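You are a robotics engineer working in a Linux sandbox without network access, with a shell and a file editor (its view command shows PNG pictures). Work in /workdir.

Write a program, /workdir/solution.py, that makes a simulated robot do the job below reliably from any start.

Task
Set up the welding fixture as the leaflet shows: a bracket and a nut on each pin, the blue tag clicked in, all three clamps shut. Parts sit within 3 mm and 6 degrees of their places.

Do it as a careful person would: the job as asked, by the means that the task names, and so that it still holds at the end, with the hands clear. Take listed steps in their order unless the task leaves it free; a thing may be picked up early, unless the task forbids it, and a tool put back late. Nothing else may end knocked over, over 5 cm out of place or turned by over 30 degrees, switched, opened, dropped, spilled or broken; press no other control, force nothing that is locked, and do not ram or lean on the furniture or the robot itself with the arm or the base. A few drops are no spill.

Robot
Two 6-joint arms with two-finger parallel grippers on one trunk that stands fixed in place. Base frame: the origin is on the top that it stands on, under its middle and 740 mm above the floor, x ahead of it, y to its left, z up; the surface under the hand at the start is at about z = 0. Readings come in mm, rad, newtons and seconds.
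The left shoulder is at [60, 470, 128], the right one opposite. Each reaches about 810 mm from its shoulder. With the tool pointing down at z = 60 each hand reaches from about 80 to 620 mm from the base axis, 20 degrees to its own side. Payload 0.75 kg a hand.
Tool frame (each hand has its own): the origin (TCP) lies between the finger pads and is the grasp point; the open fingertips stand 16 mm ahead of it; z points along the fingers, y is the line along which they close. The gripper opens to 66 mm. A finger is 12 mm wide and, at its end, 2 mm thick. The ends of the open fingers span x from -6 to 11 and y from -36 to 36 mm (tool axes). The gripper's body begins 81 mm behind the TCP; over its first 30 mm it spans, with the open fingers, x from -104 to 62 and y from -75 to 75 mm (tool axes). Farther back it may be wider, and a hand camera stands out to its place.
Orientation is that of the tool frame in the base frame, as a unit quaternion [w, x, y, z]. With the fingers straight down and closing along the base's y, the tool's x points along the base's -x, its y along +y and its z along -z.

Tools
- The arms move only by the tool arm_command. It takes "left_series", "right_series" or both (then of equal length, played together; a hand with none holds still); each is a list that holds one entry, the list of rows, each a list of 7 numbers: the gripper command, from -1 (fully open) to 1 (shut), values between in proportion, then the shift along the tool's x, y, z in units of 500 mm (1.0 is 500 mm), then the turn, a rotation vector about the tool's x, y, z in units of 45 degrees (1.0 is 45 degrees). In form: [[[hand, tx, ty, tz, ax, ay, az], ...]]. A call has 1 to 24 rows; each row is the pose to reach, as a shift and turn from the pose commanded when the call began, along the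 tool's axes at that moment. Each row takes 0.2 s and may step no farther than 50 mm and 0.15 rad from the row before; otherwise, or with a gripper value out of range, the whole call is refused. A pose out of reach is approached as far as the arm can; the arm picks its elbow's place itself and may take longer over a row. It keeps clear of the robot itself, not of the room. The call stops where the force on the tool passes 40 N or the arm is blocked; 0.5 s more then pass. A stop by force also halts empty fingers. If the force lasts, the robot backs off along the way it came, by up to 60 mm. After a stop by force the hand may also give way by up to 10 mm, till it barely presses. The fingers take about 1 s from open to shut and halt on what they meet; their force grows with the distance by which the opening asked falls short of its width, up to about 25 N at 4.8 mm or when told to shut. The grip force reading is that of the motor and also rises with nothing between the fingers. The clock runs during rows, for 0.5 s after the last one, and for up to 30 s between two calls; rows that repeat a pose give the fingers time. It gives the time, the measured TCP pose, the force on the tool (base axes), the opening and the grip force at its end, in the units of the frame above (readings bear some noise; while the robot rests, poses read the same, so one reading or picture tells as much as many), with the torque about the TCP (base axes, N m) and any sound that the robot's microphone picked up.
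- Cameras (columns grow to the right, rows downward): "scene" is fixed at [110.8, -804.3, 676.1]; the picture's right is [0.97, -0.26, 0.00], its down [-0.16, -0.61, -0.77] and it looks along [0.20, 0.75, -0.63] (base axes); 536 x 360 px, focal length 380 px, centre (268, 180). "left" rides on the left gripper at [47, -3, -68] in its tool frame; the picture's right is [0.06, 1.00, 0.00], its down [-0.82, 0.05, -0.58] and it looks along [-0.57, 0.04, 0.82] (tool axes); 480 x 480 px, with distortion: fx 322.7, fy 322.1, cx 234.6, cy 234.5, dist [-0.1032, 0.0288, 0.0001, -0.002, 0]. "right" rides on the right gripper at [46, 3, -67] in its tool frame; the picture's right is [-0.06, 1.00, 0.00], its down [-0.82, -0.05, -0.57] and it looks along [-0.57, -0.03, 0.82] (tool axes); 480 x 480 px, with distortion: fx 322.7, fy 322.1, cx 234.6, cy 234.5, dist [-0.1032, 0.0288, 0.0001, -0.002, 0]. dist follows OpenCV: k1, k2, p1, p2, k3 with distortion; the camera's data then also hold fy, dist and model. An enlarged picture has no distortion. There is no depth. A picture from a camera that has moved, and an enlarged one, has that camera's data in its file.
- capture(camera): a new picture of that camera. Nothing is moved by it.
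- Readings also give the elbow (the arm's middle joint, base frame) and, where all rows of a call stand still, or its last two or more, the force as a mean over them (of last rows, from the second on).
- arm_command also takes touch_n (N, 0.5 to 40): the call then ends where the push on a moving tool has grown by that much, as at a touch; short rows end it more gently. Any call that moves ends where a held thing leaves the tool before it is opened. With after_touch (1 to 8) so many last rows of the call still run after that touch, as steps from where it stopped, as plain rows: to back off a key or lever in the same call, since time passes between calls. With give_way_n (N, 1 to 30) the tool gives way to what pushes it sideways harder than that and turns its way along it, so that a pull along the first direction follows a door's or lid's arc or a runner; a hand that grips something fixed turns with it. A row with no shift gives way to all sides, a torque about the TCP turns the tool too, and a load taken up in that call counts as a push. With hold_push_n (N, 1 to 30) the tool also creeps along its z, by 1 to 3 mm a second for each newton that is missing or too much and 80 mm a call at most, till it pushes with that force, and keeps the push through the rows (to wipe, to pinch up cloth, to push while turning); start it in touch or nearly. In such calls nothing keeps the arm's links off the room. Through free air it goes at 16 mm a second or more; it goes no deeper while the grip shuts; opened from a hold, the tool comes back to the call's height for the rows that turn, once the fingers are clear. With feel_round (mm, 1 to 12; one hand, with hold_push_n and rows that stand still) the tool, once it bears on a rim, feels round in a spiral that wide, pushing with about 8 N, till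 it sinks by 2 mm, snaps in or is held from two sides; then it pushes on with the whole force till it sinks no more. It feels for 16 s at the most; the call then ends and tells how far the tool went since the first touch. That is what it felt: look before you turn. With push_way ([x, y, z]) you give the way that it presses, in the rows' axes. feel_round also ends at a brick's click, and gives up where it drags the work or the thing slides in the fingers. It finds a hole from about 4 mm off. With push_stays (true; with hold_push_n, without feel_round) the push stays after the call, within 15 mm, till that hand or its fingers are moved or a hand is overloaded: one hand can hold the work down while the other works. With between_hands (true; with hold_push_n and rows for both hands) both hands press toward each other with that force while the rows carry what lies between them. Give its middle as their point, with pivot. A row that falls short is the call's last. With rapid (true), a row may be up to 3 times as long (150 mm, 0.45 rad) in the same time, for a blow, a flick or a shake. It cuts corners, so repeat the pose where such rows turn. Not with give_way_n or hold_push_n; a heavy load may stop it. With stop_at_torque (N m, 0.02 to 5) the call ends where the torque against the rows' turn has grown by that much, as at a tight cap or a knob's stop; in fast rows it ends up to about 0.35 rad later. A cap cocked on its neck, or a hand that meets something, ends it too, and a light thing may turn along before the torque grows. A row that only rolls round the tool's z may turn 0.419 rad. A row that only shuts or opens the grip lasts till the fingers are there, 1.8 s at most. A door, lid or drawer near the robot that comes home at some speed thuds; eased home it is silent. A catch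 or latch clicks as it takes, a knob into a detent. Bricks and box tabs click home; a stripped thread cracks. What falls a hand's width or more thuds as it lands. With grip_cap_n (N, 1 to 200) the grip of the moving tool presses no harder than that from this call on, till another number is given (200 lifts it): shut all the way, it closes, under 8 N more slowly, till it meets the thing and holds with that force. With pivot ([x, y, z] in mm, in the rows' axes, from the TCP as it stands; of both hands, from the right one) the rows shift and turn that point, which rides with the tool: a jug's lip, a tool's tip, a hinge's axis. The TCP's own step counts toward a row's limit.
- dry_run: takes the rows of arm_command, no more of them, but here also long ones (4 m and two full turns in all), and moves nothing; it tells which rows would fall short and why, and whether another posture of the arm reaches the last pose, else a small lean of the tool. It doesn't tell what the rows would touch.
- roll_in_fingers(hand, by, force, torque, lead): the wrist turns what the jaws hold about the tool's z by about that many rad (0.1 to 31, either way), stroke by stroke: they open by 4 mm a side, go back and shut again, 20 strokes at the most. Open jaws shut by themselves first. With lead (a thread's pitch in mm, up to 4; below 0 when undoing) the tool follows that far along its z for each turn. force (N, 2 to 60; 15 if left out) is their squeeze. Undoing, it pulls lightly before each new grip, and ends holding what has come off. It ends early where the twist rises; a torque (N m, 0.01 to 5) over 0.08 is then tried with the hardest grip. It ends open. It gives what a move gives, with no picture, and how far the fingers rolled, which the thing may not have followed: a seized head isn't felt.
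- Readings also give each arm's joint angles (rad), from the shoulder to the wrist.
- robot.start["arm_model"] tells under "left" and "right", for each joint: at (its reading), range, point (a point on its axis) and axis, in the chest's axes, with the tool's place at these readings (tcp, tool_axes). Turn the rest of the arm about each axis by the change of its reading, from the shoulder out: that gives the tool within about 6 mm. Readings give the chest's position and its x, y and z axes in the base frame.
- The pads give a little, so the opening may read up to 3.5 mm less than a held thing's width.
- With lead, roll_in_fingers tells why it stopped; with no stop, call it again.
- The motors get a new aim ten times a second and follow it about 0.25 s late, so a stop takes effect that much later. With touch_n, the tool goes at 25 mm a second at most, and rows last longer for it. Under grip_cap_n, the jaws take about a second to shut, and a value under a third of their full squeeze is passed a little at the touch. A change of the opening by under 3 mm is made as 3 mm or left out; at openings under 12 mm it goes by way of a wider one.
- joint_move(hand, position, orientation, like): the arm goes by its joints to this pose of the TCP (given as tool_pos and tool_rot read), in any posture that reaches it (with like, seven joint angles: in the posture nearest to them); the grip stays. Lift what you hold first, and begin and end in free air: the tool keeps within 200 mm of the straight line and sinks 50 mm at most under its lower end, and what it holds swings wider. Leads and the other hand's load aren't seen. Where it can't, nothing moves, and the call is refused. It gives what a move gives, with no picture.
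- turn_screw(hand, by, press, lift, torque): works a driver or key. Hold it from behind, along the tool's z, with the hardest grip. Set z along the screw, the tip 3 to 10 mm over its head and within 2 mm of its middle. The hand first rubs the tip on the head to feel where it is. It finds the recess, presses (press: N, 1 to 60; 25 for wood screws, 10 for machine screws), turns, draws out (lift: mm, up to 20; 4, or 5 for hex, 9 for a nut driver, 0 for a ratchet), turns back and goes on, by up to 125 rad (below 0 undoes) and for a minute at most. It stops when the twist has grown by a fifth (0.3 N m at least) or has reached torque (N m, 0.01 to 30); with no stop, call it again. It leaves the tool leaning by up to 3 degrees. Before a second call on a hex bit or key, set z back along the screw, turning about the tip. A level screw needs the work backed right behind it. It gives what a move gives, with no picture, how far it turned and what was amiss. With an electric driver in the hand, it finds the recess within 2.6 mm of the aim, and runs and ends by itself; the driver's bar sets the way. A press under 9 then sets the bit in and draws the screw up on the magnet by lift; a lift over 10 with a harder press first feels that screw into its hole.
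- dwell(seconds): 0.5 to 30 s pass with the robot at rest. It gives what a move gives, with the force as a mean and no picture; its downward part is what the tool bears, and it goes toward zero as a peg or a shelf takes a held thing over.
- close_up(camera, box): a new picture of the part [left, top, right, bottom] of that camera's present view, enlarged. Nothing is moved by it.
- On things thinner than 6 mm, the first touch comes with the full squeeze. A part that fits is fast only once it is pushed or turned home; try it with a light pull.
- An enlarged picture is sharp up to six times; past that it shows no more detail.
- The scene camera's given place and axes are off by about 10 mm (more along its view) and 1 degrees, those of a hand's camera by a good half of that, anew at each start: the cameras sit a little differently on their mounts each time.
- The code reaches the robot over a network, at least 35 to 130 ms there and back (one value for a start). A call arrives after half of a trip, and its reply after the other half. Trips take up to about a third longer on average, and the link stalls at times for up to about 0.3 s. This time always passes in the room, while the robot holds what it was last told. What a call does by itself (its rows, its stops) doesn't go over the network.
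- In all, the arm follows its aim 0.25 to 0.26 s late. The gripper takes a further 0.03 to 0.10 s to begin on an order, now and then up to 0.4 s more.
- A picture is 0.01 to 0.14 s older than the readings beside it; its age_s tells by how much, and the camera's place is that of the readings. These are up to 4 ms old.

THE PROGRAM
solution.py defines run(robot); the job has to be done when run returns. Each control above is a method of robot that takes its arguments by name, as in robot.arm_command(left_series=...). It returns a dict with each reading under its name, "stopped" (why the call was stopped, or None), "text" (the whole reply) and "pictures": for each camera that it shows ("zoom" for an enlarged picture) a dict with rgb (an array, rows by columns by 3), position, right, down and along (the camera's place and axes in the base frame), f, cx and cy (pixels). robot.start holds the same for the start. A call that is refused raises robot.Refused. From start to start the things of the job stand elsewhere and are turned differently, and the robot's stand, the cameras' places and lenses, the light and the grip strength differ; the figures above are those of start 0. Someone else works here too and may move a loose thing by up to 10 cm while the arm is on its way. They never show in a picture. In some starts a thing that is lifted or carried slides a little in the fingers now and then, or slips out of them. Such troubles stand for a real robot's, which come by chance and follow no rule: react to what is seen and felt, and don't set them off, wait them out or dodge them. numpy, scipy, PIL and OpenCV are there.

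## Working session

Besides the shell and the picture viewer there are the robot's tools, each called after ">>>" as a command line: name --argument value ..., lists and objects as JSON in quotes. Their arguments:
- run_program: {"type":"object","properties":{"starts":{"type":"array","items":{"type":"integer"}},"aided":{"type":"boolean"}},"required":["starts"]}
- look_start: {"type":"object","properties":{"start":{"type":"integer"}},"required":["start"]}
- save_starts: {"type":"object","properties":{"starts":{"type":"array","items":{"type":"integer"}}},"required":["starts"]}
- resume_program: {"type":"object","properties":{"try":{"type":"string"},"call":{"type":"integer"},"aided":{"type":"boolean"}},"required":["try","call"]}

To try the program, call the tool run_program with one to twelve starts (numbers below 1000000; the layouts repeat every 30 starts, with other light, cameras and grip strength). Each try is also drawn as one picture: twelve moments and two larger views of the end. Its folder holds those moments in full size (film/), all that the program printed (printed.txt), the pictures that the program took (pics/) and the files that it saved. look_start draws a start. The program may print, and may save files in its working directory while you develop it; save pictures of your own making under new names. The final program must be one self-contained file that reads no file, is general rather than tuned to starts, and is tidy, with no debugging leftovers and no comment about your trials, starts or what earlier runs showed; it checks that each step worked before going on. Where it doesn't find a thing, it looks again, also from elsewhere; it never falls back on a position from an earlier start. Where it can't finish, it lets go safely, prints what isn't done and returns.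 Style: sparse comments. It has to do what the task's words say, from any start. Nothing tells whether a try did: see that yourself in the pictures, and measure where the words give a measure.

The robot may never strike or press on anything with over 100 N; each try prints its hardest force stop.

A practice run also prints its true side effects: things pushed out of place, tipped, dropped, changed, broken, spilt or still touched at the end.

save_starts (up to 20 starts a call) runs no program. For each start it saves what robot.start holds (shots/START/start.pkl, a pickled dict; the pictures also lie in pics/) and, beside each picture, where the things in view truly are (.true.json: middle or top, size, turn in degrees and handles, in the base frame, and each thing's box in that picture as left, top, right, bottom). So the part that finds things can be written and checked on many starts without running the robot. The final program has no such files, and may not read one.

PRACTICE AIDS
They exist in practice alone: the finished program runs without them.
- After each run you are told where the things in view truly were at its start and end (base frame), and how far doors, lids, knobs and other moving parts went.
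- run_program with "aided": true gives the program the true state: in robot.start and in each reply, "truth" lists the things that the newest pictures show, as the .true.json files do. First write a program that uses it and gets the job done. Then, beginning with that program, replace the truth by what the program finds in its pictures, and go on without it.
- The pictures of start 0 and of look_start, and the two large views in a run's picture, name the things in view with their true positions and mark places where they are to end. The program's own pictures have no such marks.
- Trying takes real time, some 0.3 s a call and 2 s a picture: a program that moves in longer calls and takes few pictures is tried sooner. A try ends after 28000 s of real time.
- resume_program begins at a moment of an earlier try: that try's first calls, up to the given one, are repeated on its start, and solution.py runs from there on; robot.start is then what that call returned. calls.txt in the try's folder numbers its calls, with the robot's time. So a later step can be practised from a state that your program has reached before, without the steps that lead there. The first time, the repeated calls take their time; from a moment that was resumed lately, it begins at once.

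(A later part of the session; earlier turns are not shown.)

View /workdir/v/a.png

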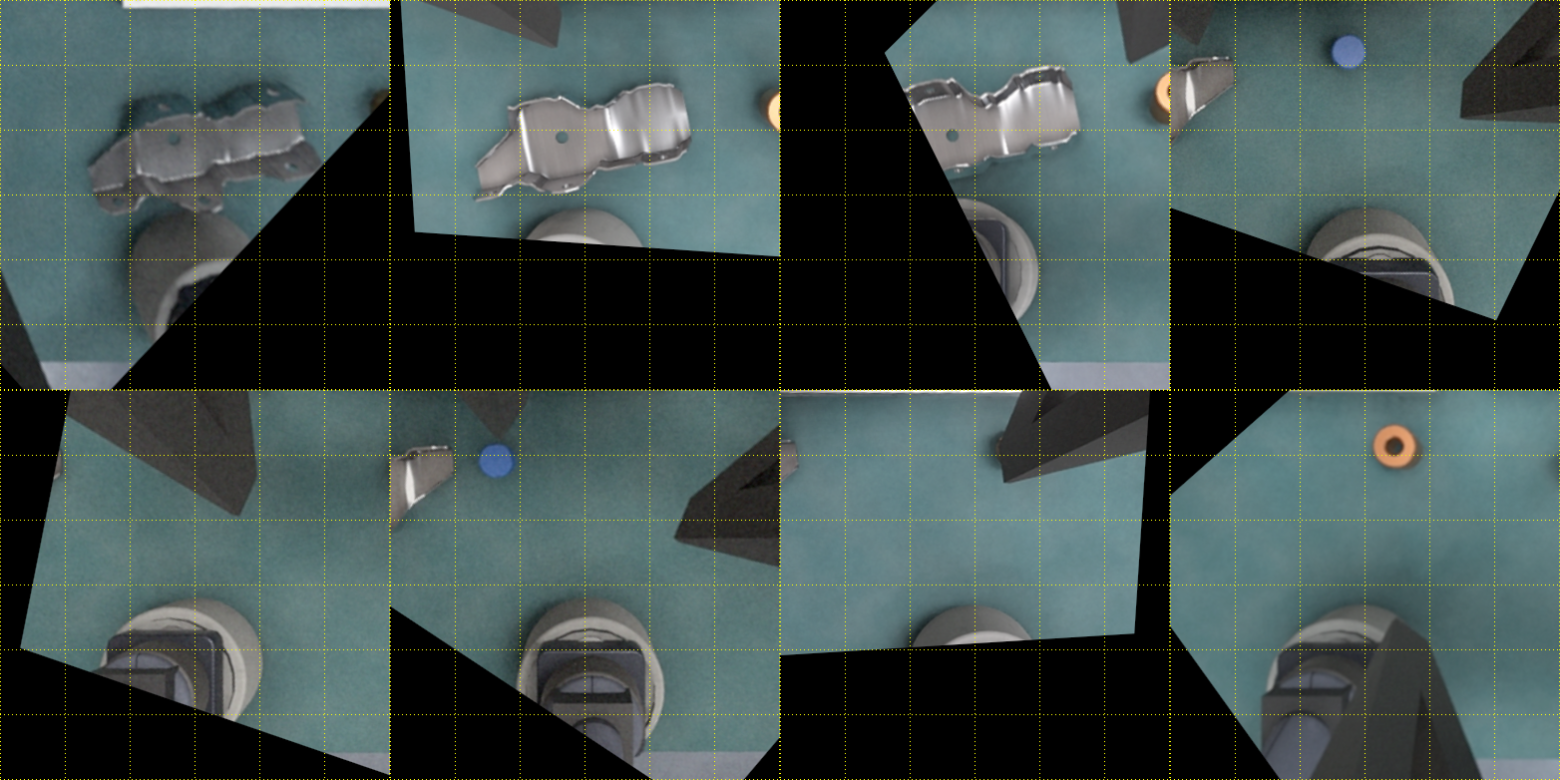

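```bash
cd /workdir; ls; wc -l src/*; cat src/a_geometry.py src/b_shapes.py
```

```text
dev
pics
runs
shots
solution.py
src
start0
v
  130 src/a_geometry.py
  278 src/b_shapes.py
  305 src/c_vision.py
  197 src/d_arm.py
  190 src/e_cell.py
  120 src/f_search.py
  118 src/g_plan.py
  491 src/h_job.py
 1829 total
"""Sets up the welding fixture: tag, electrodes, pins, rest blocks, brackets, nuts, clamps.

Lengths are in mm, angles in rad, poses are 4 x 4 matrices. The working frame lies on the
table under the plate's middle pocket, with x toward the clamps and z up.
"""
import copy
import functools
import itertools
import math
import re

import cv2
import numpy as np
from scipy.spatial import ConvexHull
from scipy.spatial.transform import Rotation


class Failed(Exception):
    """A step did not work."""


# ---------------------------------------------------------------- poses

def shift(x=0.0, y=0.0, z=0.0):
    return np.array([[1, 0, 0, x], [0, 1, 0, y], [0, 0, 1, z], [0, 0, 0, 1.0]])


def rx(a):
    c, s = math.cos(a), math.sin(a)
    return np.array([[1, 0, 0, 0], [0, c, -s, 0], [0, s, c, 0], [0, 0, 0, 1]])


def ry(a):
    c, s = math.cos(a), math.sin(a)
    return np.array([[c, 0, s, 0], [0, 1, 0, 0], [-s, 0, c, 0], [0, 0, 0, 1]])


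def rz(a):
    c, s = math.cos(a), math.sin(a)
    return np.array([[c, -s, 0, 0], [s, c, 0, 0], [0, 0, 1, 0], [0, 0, 0, 1]])


def inv(pose):
    out = np.eye(4)
    out[:3, :3] = pose[:3, :3].T
    out[:3, 3] = -out[:3, :3] @ pose[:3, 3]
    return out


def rotation(pose):
    return shift(*-pose[:3, 3]) @ pose


def from_vector(v):
    out = shift(*v[:3])
    out[:3, :3] = cv2.Rodrigues(np.array(v[3:], float))[0]
    return out


def to_vector(pose):
    return np.r_[pose[:3, 3], Rotation.from_matrix(pose[:3, :3]).as_rotvec()]


def apply(pose, points):
    return np.asarray(points) @ pose[:3, :3].T + pose[:3, 3]


def norm(v):
    return np.linalg.norm(v, axis=-1)


def apart(a, b):
    return norm(a[:2, 3] - b[:2, 3])


def heading(pose):
    return math.atan2(pose[1, 0], pose[0, 0])


def pointing_down(yaw=0.0, pitch=0.0, roll=0.0):
    """Tool axes; a positive pitch swings the fingers toward the heading yaw."""
    return rz(yaw) @ ry(-pitch) @ rx(roll) @ np.diag([-1.0, 1, -1, 1])


# ---------------------------------------------------------------- arm kinematics, from the shoulder

ELBOW, FOREARM, HAND = np.array([59.55, 0, 300]), 300.0, 199.7
UPPER_ARM, ELBOW_BEND = norm(ELBOW), math.atan2(ELBOW[0], ELBOW[2])
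LOWEST = np.array([-2.9, -1.7, 0.50, -2.9, 0.30, -2.95])
HIGHEST = np.array([2.9, 1.18, 3.02, 2.9, 2.14, 2.95])
MASSES = ((0, 0.79, (20.7, 0, 226)), (1, 0.73, (187, 0, 0)), (2, 0.115, (47, 0, 10)), (3, 0.84, (108, 0, 18)))


def links(q):
    upper = rz(q[0]) @ ry(q[1])
    fore = upper @ shift(*ELBOW) @ ry(q[2] - math.pi / 2)
    wrist = fore @ rx(q[3]) @ shift(FOREARM) @ ry(q[4])
    return upper, fore, wrist, wrist @ rx(q[5])


def forward(q):
    return links(q)[3] @ shift(HAND) @ ry(math.pi / 2)


def inverse(pose):
    wrist = pose[:3, 3] - HAND * pose[:3, 2]
    out = math.hypot(wrist[0], wrist[1])
    span = math.hypot(out, wrist[2])
    if not 20 < span < UPPER_ARM + FOREARM:
        return None
    at_shoulder = math.acos((UPPER_ARM ** 2 + span ** 2 - FOREARM ** 2) / (2 * UPPER_ARM * span))
    at_elbow = math.acos((UPPER_ARM ** 2 + FOREARM ** 2 - span ** 2) / (2 * UPPER_ARM * FOREARM))
    q = [math.atan2(wrist[1], wrist[0]), math.atan2(out, wrist[2]) - at_shoulder - ELBOW_BEND,
         math.pi - at_elbow + ELBOW_BEND]
    w = (rz(q[0]) @ ry(q[1] + q[2] - math.pi / 2)).T @ pose @ ry(-math.pi / 2)
    return np.array(q + [math.atan2(w[1, 0], -w[2, 0]), math.acos(np.clip(w[0, 0], -1, 1)),
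                         math.atan2(w[0, 1], w[0, 2])])


def weight_torques(q):
    """Torque of the arm's own weight (N m) at the shoulder and the elbow."""
    frames = links(q)
    outward = np.array([math.cos(q[0]), math.sin(q[0]), 0])
    torques = np.zeros(6)
    for link, mass, centre in MASSES:
        for joint in (1, 2)[:link + 1]:
            torques[joint] += 0.00981 * mass * (apply(frames[link], centre) - frames[joint - 1][:3, 3]) @ outward
    return torques


# ---------------------------------------------------------------- shapes

ROOMY = 20.0


def box(x0, x1, y0, y1, z0, z1):
    return list(itertools.product((x0, x1), (y0, y1), (z0, z1)))


def ring(radius, z, x=0.0, y=0.0, sides=48):
    a = np.linspace(0, 2 * math.pi, sides + 1)
    return np.c_[x + radius * np.cos(a), y + radius * np.sin(a), np.full(sides + 1, z)]


def drum(radius, z0, z1, top_radius=None, sides=16):
    return np.r_[ring(radius, z0, sides=sides), ring(top_radius or radius, z1, sides=sides)]


def puck(radius, height):
    return np.r_[drum(radius, 1, height - 1), drum(radius - 1, 0, height)]


def frame(x0, x1, y0, y1, z):
    return [(x0, y0, z), (x1, y0, z), (x1, y1, z), (x0, y1, z), (x0, y0, z)]


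def sample_line(line, step):
    line = np.array(line, float)
    along = np.r_[0, np.cumsum(norm(np.diff(line, axis=0)))]
    count = max(1, round(along[-1] / step))
    at = (np.arange(count) + 0.5) * along[-1] / count
    i = np.searchsorted(along, at) - 1
    tangents = (line[i + 1] - line[i]) / (along[i + 1] - along[i])[:, None]
    return line[i] + tangents * (at - along[i])[:, None], tangents


class Shape:
    """Convex pieces, and the edges that a camera sees of them.

    rims are edges of recesses, seen well only from across; barrels (r0, z0, r1, z1) add outlines.
    """

    def __init__(self, pieces, lines=(), rims=(), barrels=(), step=2.0, slack=0.25):
        self.pieces = [np.array(piece, float) for piece in pieces]
        self.hulls = [ConvexHull(piece) for piece in self.pieces]
        planes = [np.unique(hull.equations.round(4) + 0.0, axis=0) for hull in self.hulls]
        self.planes = np.concatenate(planes)
        self.starts = np.cumsum([0] + [len(p) for p in planes[:-1]])
        corners = np.concatenate(self.pieces)
        self.low, self.high = corners.min(0), corners.max(0)
        self.centre, self.radius = (self.low + self.high) / 2, norm(self.high - self.low) / 2
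        self.box = np.array(list(itertools.product(*zip(self.low, self.high))))
        self.barrels, self.step, self.slack = barrels, step, slack
        self.lines = [sample_line(line, step) for line in lines]
        self.rims = [sample_line(rim, step / 2) for rim in rims]

    def cloud(self, step):
        """Points on the surface, closer together along its sharp edges."""
        faces, creases = [], []
        for hull in self.hulls:
            for corners, normal, neighbours in zip(hull.points[hull.simplices], hull.equations[:, :3], hull.neighbors):
                n = math.ceil(2 * norm(corners - np.roll(corners, 1, 0)).max() / step)
                mix = np.array([(i, j, n - i - j) for i in range(n + 1) for j in range(n + 1 - i)])
                sharp = ((mix == 0) & (hull.equations[neighbours, :3] @ normal < 0.8)).any(1)
                faces.append(mix @ corners / n)
                creases.append(faces[-1][sharp])
        corners = np.concatenate([hull.points[hull.vertices] for hull in self.hulls])
        return np.r_[thin_out(corners, step / 4), thin_out(np.concatenate(creases), step / 2), thin_out(np.concatenate(faces), step)]

    def edges(self, eye):
        parts = list(self.lines)
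        for points, tangents in self.rims:
            sight = eye - points
            across = (np.cross([0, 0, 1], tangents) * sight).sum(1) > 0.08 * norm(sight)
            parts.append((points[across], tangents[across]))
        for r0, z0, r1, z1 in self.barrels:
            grazing = (r0 + (r1 - r0) * (eye[2] - z0) / (z1 - z0)) / norm(eye[:2])
            for side in (-1, 1) if abs(grazing) < 0.7 else ():
                turn = rz(math.atan2(eye[1], eye[0]) + side * math.acos(grazing))
                parts.append(sample_line(apply(turn, [(r0, 0, z0), (r1, 0, z1)]), self.step))
        return [np.concatenate(column) for column in zip(*parts)]


def thin_out(points, step):
    return points[np.unique(np.round(points / step), axis=0, return_index=True)[1]]


class Thing:
    """A shape at a pose; depth is how far it has to rise to come free, stock are the parts that stand in it."""

    def __init__(self, shape, pose, kind=None):
        self.shape, self.pose, self.kind = shape, pose, kind
        self.depth, self.stock = 0.0, []

    def move(self, pose):
        for part in self.stock:
            part.pose = pose @ inv(self.pose) @ part.pose
        self.pose = pose

    @property
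    def corners(self):
        return apply(self.pose, np.concatenate(self.shape.pieces))

    def gap(self, points, needed=0.0):
        """Least room that the points have beyond what they need, never overstated and ROOMY at most."""
        shape, local = self.shape, apply(inv(self.pose), points)
        needed = np.broadcast_to(needed, len(local))
        near = np.maximum(shape.low - local, local - shape.high).max(1) < needed + ROOMY
        if not near.any():
            return ROOMY
        over = local[near] @ shape.planes[:, :3].T + shape.planes[:, 3]
        return min(ROOMY, (np.maximum.reduceat(over, shape.starts, axis=1).min(1) - needed[near]).min())

    def hides(self, points, eye, grown=0.0):
        """Whether the line of sight to each point passes through this thing."""
        shape, back = self.shape, inv(self.pose)
        local, eye = apply(back, points), apply(back, eye)
        sight = local - eye
        nearest = np.clip(sight @ (shape.centre - eye) / (sight ** 2).sum(1), 0, 1)
        near = norm(eye + sight * nearest[:, None] - shape.centre) < shape.radius + 2 * abs(grown)
        out = np.zeros(len(local), bool)
        if near.any():
            a = local[near] @ shape.planes[:, :3].T + shape.planes[:, 3] - grown
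            b = shape.planes[:, :3] @ eye + shape.planes[:, 3] - grown
            cross = a / np.where(a == b, 1, a - b)
            enter = np.maximum.reduceat(np.where(a > 0, np.where(b > 0, 2, cross), 0), shape.starts, axis=1)
            leave = np.minimum.reduceat(np.where((a <= 0) & (b > 0), cross, 1), shape.starts, axis=1)
            out[near] = (enter < leave).any(1)
        return out


def gaps(things, points, needed=0.0):
    """The gap of each thing; only points that are low enough, and things near those, are looked at."""
    needed = np.broadcast_to(needed, len(points))
    order = np.argsort(points[:, 2] - needed)
    points, needed = points[order], needed[order]
    low = np.minimum.accumulate(points - needed[:, None]) - ROOMY
    high = np.maximum.accumulate(points + needed[:, None]) + ROOMY
    poses = np.reshape([thing.pose for thing in things], (-1, 4, 4))
    boxes = np.reshape([thing.shape.box for thing in things], (-1, 8, 3))
    boxes = boxes @ poses[:, :3, :3].transpose(0, 2, 1) + poses[:, None, :3, 3]
    counts = np.searchsorted(points[:, 2] - needed - ROOMY, boxes[:, :, 2].max(1))
    near = (counts > 0) & ((low[counts - 1] < boxes.max(1)) & (high[counts - 1] > boxes.min(1))).all(1)
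    return np.array([thing.gap(points[:count], needed[:count]) if close else ROOMY
                     for thing, count, close in zip(things, counts, near)])


def bracket_shape():
    # Along each wall: x, y of its outer face and its height; the hole is the origin.
    walls = (((-94.5, 23, 23), (-89, 25.5, 27), (-84.5, 28.5, 26.5), (-65.5, 29, 27), (-58, 26, 24), (-54.5, 28.5, 18.5),
              (-33, 28.5, 18.5), (-26, 26, 17.5), (-15.5, 32.5, 27.5), (-11, 33, 33), (0.5, 33, 33.5), (15, 33, 21.5),
              (23, 27.5, 22), (33, 24.5, 20.5), (40, 25, 22.5), (45.5, 30.5, 24.5), (61, 29.5, 24.5), (68, 29, 15.5)),
             ((-95, -20, 21.5), (-92, -24.5, 26.5), (-83, -27.5, 26), (-63, -27, 26.5), (-54.5, -26, 22),
              (-48.5, -22.5, 18), (-40.5, -19, 18.5), (-30.5, -20, 18.5), (-22.5, -22.5, 19), (-14, -31.5, 27),
              (1, -33, 27), (19.5, -32.5, 26.5), (25.5, -31, 26), (36.5, -12.5, 7.5), (68, 7, 4)))
    pieces, lines = [], [[(-97.5, -16.5, 2), (-97.5, 19, 2)], [(69, 9, 2), (68, 27.5, 2)]]
    for wall, inward in zip(walls, (-2, 2)):
        lines.append(np.array(wall) + (0, inward / 2, 0))
        for ends in zip(wall, wall[1:]):
            pieces.append([(x, y + dy, z) for x, y, top in ends for dy in (0, inward) for z in (0, top)])
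    for cuts in ((-97, -88, -62, -40), (-40, -28), (-28, -15, 14, 28), (28, 36), (36, 45, 68)):
        pieces.append([(x, np.interp(x, *np.array(wall).T[:2]), z) for x in cuts for wall in walls for z in (0, 2)])
    return Shape(pieces, lines + [ring(4.8, 2)] * 3, slack=0.6)


def block_shape():
    ear = ((31, 29.5), (31, 35.5), (34.5, 42), (39.5, 42), (39.5, 0))
    pieces, lines = [box(-39.5, 39.5, -12, 12, 0, 29.5)], [frame(-39.5, 39.5, -12, 12, 0)]
    for side in (-1, 1):
        pieces.append([(side * x, y, z) for x, z in ear for y in (-12, 12)])
        lines += [[(side * x, -12, z), (side * x, 12, z)] for x, z in ear[:4]]
        lines += [[(0, y, 29.5)] + [(side * x, y, z) for x, z in ear] for y in (-12, 12)]
    return Shape(pieces, lines, slack=0.35)


def finger_shape(side):
    sections = ((16, -2.3, 8, 2), (0, -7, 12.5, 9), (-45, -25, 26, 25), (-72, -20, 24, 25))
    rings = [box(x0, x1, 0, side * thick, z, z) for z, x0, x1, thick in sections]
    return Shape([a + b for a, b in zip(rings, rings[1:])])


STATIONS = (-100.0, 0.0, 100.0)
TOP, TAG_PLACE, SLOT_X = 18.0, (-62.0, -50.0), 74.6
PIVOT_X, PIVOT_Z = 132.0, 66.0
HOLDER_TOP, HOLDER_ROW = 20.0, (-60, 0, 60)

PLATE = Shape([box(-85, 155, -160, 160, 0, TOP)], [frame(-85, 155, -160, 160, TOP)],
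              [ring(12.8, TOP, *TAG_PLACE)] + [ring(15.8, TOP, 0, y) for y in STATIONS]
              + [frame(SLOT_X - 12.6, SLOT_X + 12.6, y - 40.2, y + 40.2, TOP) for y in STATIONS], step=6)
CLAMP_FOOT = Shape([box(-17, 17, -22, 22, TOP, TOP + 3), box(-12, 12, -11, 11, TOP, 74)])
# About the pivot, as it stands when open: arm, pad, bolt and stem, and the handle.
LEVER_ARM = Shape([box(-5, 5, -5, 5, 0, 67), apply(shift(z=58) @ ry(math.pi / 2), drum(7, -24.5, -15.5)),
                   box(-16, 11, -3, 3, 55, 61), box(0, 25, -4, 4, -4, 4)])
HANDLE = Shape([box(25, 77, -6.5, 6.5, -6.5, 6.5)])
LEVER = Shape(LEVER_ARM.pieces + HANDLE.pieces, [frame(26, 76, -6, 6, 6), frame(26, 76, -6, 6, -6)], slack=0.8)
LEAFLET = Shape([[(x, y, z) for x, z in ((0, 0), (193, 0), (193, 265)) for y in (-210, 210)]],
                [[(0, -210, 2), (191, -210, 265), (191, 210, 265), (0, 210, 2), (0, -210, 2)]], step=8)
MAST = Shape([drum(50, 0, 120), drum(28, 120, 900)])
MAST_ZONE = Shape([drum(50, 0, 900), box(-400, 0, -50, 50, 0, 900)])
CLUTTER = Shape([box(-900, 900, -900, 900, 0, 36)])
ARM_FOOT = Shape([drum(108, 0, 30), drum(72, 30, 160)])
ARM_ZONE = Shape([drum(108, 0, 170), drum(108, 170, 215, 70)])
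HOLDER = Shape([box(-34, 34, -85, 85, 0, HOLDER_TOP)],
               [frame(-34, 34, -85, 85, HOLDER_TOP), frame(-34, 34, -85, 85, 0)], step=4)
TAG = Shape([puck(12, 25)], [ring(12, 1.2), ring(12, 23.8)], barrels=[(12, 1.2, 12, 23.8)], step=1.5)
ELECTRODE = Shape([puck(15, 30)], [ring(15, 1), ring(15, 29)] + [ring(r, z) for r in (7.4, 14) for z in (0, 30)],
                  barrels=[(15, 1, 15, 29)], step=1.5)
PIN = Shape([drum(6, 0, 29), drum(4.4, 29, 47), drum(4.4, 47, 53, 2)], [ring(6, 0.7), ring(6, 29), ring(2, 53)],
            [ring(4.4, 47)], [(6, 1, 6, 29), (4.4, 29, 4.4, 47), (4.4, 47, 2, 53)], step=1)
NUT = Shape([drum(9.8, 0, 8, sides=6)], [ring(9.8, 8, sides=6), ring(5.4, 8), ring(9.8, 0, sides=6)], step=1)
BLOCK = block_shape()
BRACKET = bracket_shape()


class Grasp:
    """The tool's pose on a part, the part's width between the fingers, and whether they hold it squarely."""

    def __init__(self, pose, width, cost=0.0, firm=True):
        self.pose, self.width, self.cost, self.firm = pose, width, cost, firm


def grasps(holds, width, lean, rolls=(0,), yaws=(0,)):
    """Grasps that close along y; a hold is x, y, and the heights of the fingertips and of the part's top there."""
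    found = []
    for (x, y, low, top), pitch, roll, yaw in itertools.product(holds, LEANS, rolls, yaws):
        if abs(pitch) <= lean:
            depth = (top - low) / 2
            middle = shift(x, y, low + depth * math.cos(pitch) + 5 * abs(math.sin(pitch)))
            pose = middle @ pointing_down(yaw, pitch, roll) @ shift(-3, 0, depth - 16)
            found.append(Grasp(pose, width + 12 * abs(roll), abs(x - holds[0][0]) / 100 + abs(roll), not roll and width > 5))
    return found


class Kind:
    """A sort of part: its look, the turn after which it repeats (0 if round), and its grasps.

    The awkward grasps serve only to fetch it from a tight place. tumbles are the turns that lay it
    on another side; a reversible part is the same upside down.
    """

    def __init__(self, name, shape, colour, period, plain=(), awkward=(), tumbles=(), reversible=False):
        self.name, self.shape, self.colour, self.period = name, shape, colour, period
        self.grasps, self.awkward = plain, awkward
        self.width = (shape.high - shape.low)[:2].min()
        self.play = 0.06 if name == "bracket" else 0.01
        self.cloud = shape.cloud(12)
        self.rests = [shift(z=-apply(turn, self.cloud)[:, 2].min()) @ turn for turn in (np.eye(4), *tumbles)]
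        self.flips = [np.eye(4), shift(z=shape.high[2]) @ rx(math.pi)][:1 + reversible]


ON_END, ON_SIDE = ry(math.pi / 2), rx(math.pi / 2)
LEANS = (0, 0.15, -0.15, 0.3, -0.3, 0.42, -0.42, 0.5, -0.5, 0.62, -0.62, 0.8, -0.8)
ROLLS = (0, 0.15, -0.15, 0.3, -0.3, 0.45, -0.45)
BLOCK_HOLDS = [(x, 0, 14, 29.5) for x in (0, -6, 6, -12, 12)]
BRACKET_HOLDS = [(-30, 2, 5, 18), (-34, 2, 8, 18), (-40, 2, 8, 18), (-50, 2, 8, 18)]
BRACKET_WALLS = [(-3, 32, 12, 33), (4, -32, 10, 27), (-42, 27.5, 7, 18.5), (-72, -26, 10, 26), (-74, 28, 10, 26)]
KINDS = {kind.name: kind for kind in (
    Kind("tag", TAG, "blue", 0, grasps([(0, 0, 13.5, 25)], 24, 0.8), grasps([(0, 0, 13.5, 25)], 24, 0.8, ROLLS),
         [ON_END], True),
    Kind("electrode", ELECTRODE, "copper", 0, grasps([(0, 0, 14, 30)], 30, 0.8), grasps([(0, 0, 14, 30)], 30, 0.8, ROLLS),
         [ON_END], True),
    Kind("pin", PIN, "any", 0, grasps([(0, 0, 32, 46)], 8.8, 0.8), grasps([(0, 0, 36, 39)], 8.8, 0.8), [ON_END]),
    Kind("block", BLOCK, "white", math.pi, grasps(BLOCK_HOLDS, 24, 0.8), grasps(BLOCK_HOLDS, 24, 0.5, ROLLS)),
    Kind("bracket", BRACKET, "any", 2 * math.pi, grasps(BRACKET_HOLDS, 57, 0.42, yaws=(0, math.pi)),
         grasps(BRACKET_WALLS, 4, 0.5, yaws=(0, math.pi))),
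    Kind("nut", NUT, "any", math.pi / 3, grasps([(0, 0, 1.8, 8)], 17, 0.45)),
    Kind("holder", HOLDER, "any", math.pi),
    Kind("button", TAG, "blue", 0, grasps([(0, 0, 26, 26)], 0, 0.45)),
    Kind("handle", HANDLE, "red", 2 * math.pi))}

FINGERS = {side: finger_shape(side) for side in (-1, 1)}
FINGER_CLOUDS = {side: finger.cloud(11) for side, finger in FINGERS.items()}
HOUSING = [(x, y, z) for x, z in ((-110, -117), (-68, -133), (-60, -108), (-98, -91)) for y in (-23, 23)]
BACK_PLATE = box(-19, 19, -75, 75, -98, -90) + box(-31, 31, -24, 24, -98, -90)
BODY_CLOUD = Shape([box(-18, 18, -75, 75, -90, -72), BACK_PLATE, box(-38, 14, -23, 23, -130, -83),
                    drum(38, -215, -130), box(-66, -38, -14, 14, -128, -106), HOUSING,
                    box(18, 58, -9, 9, -90, -69)]).cloud(16)
```

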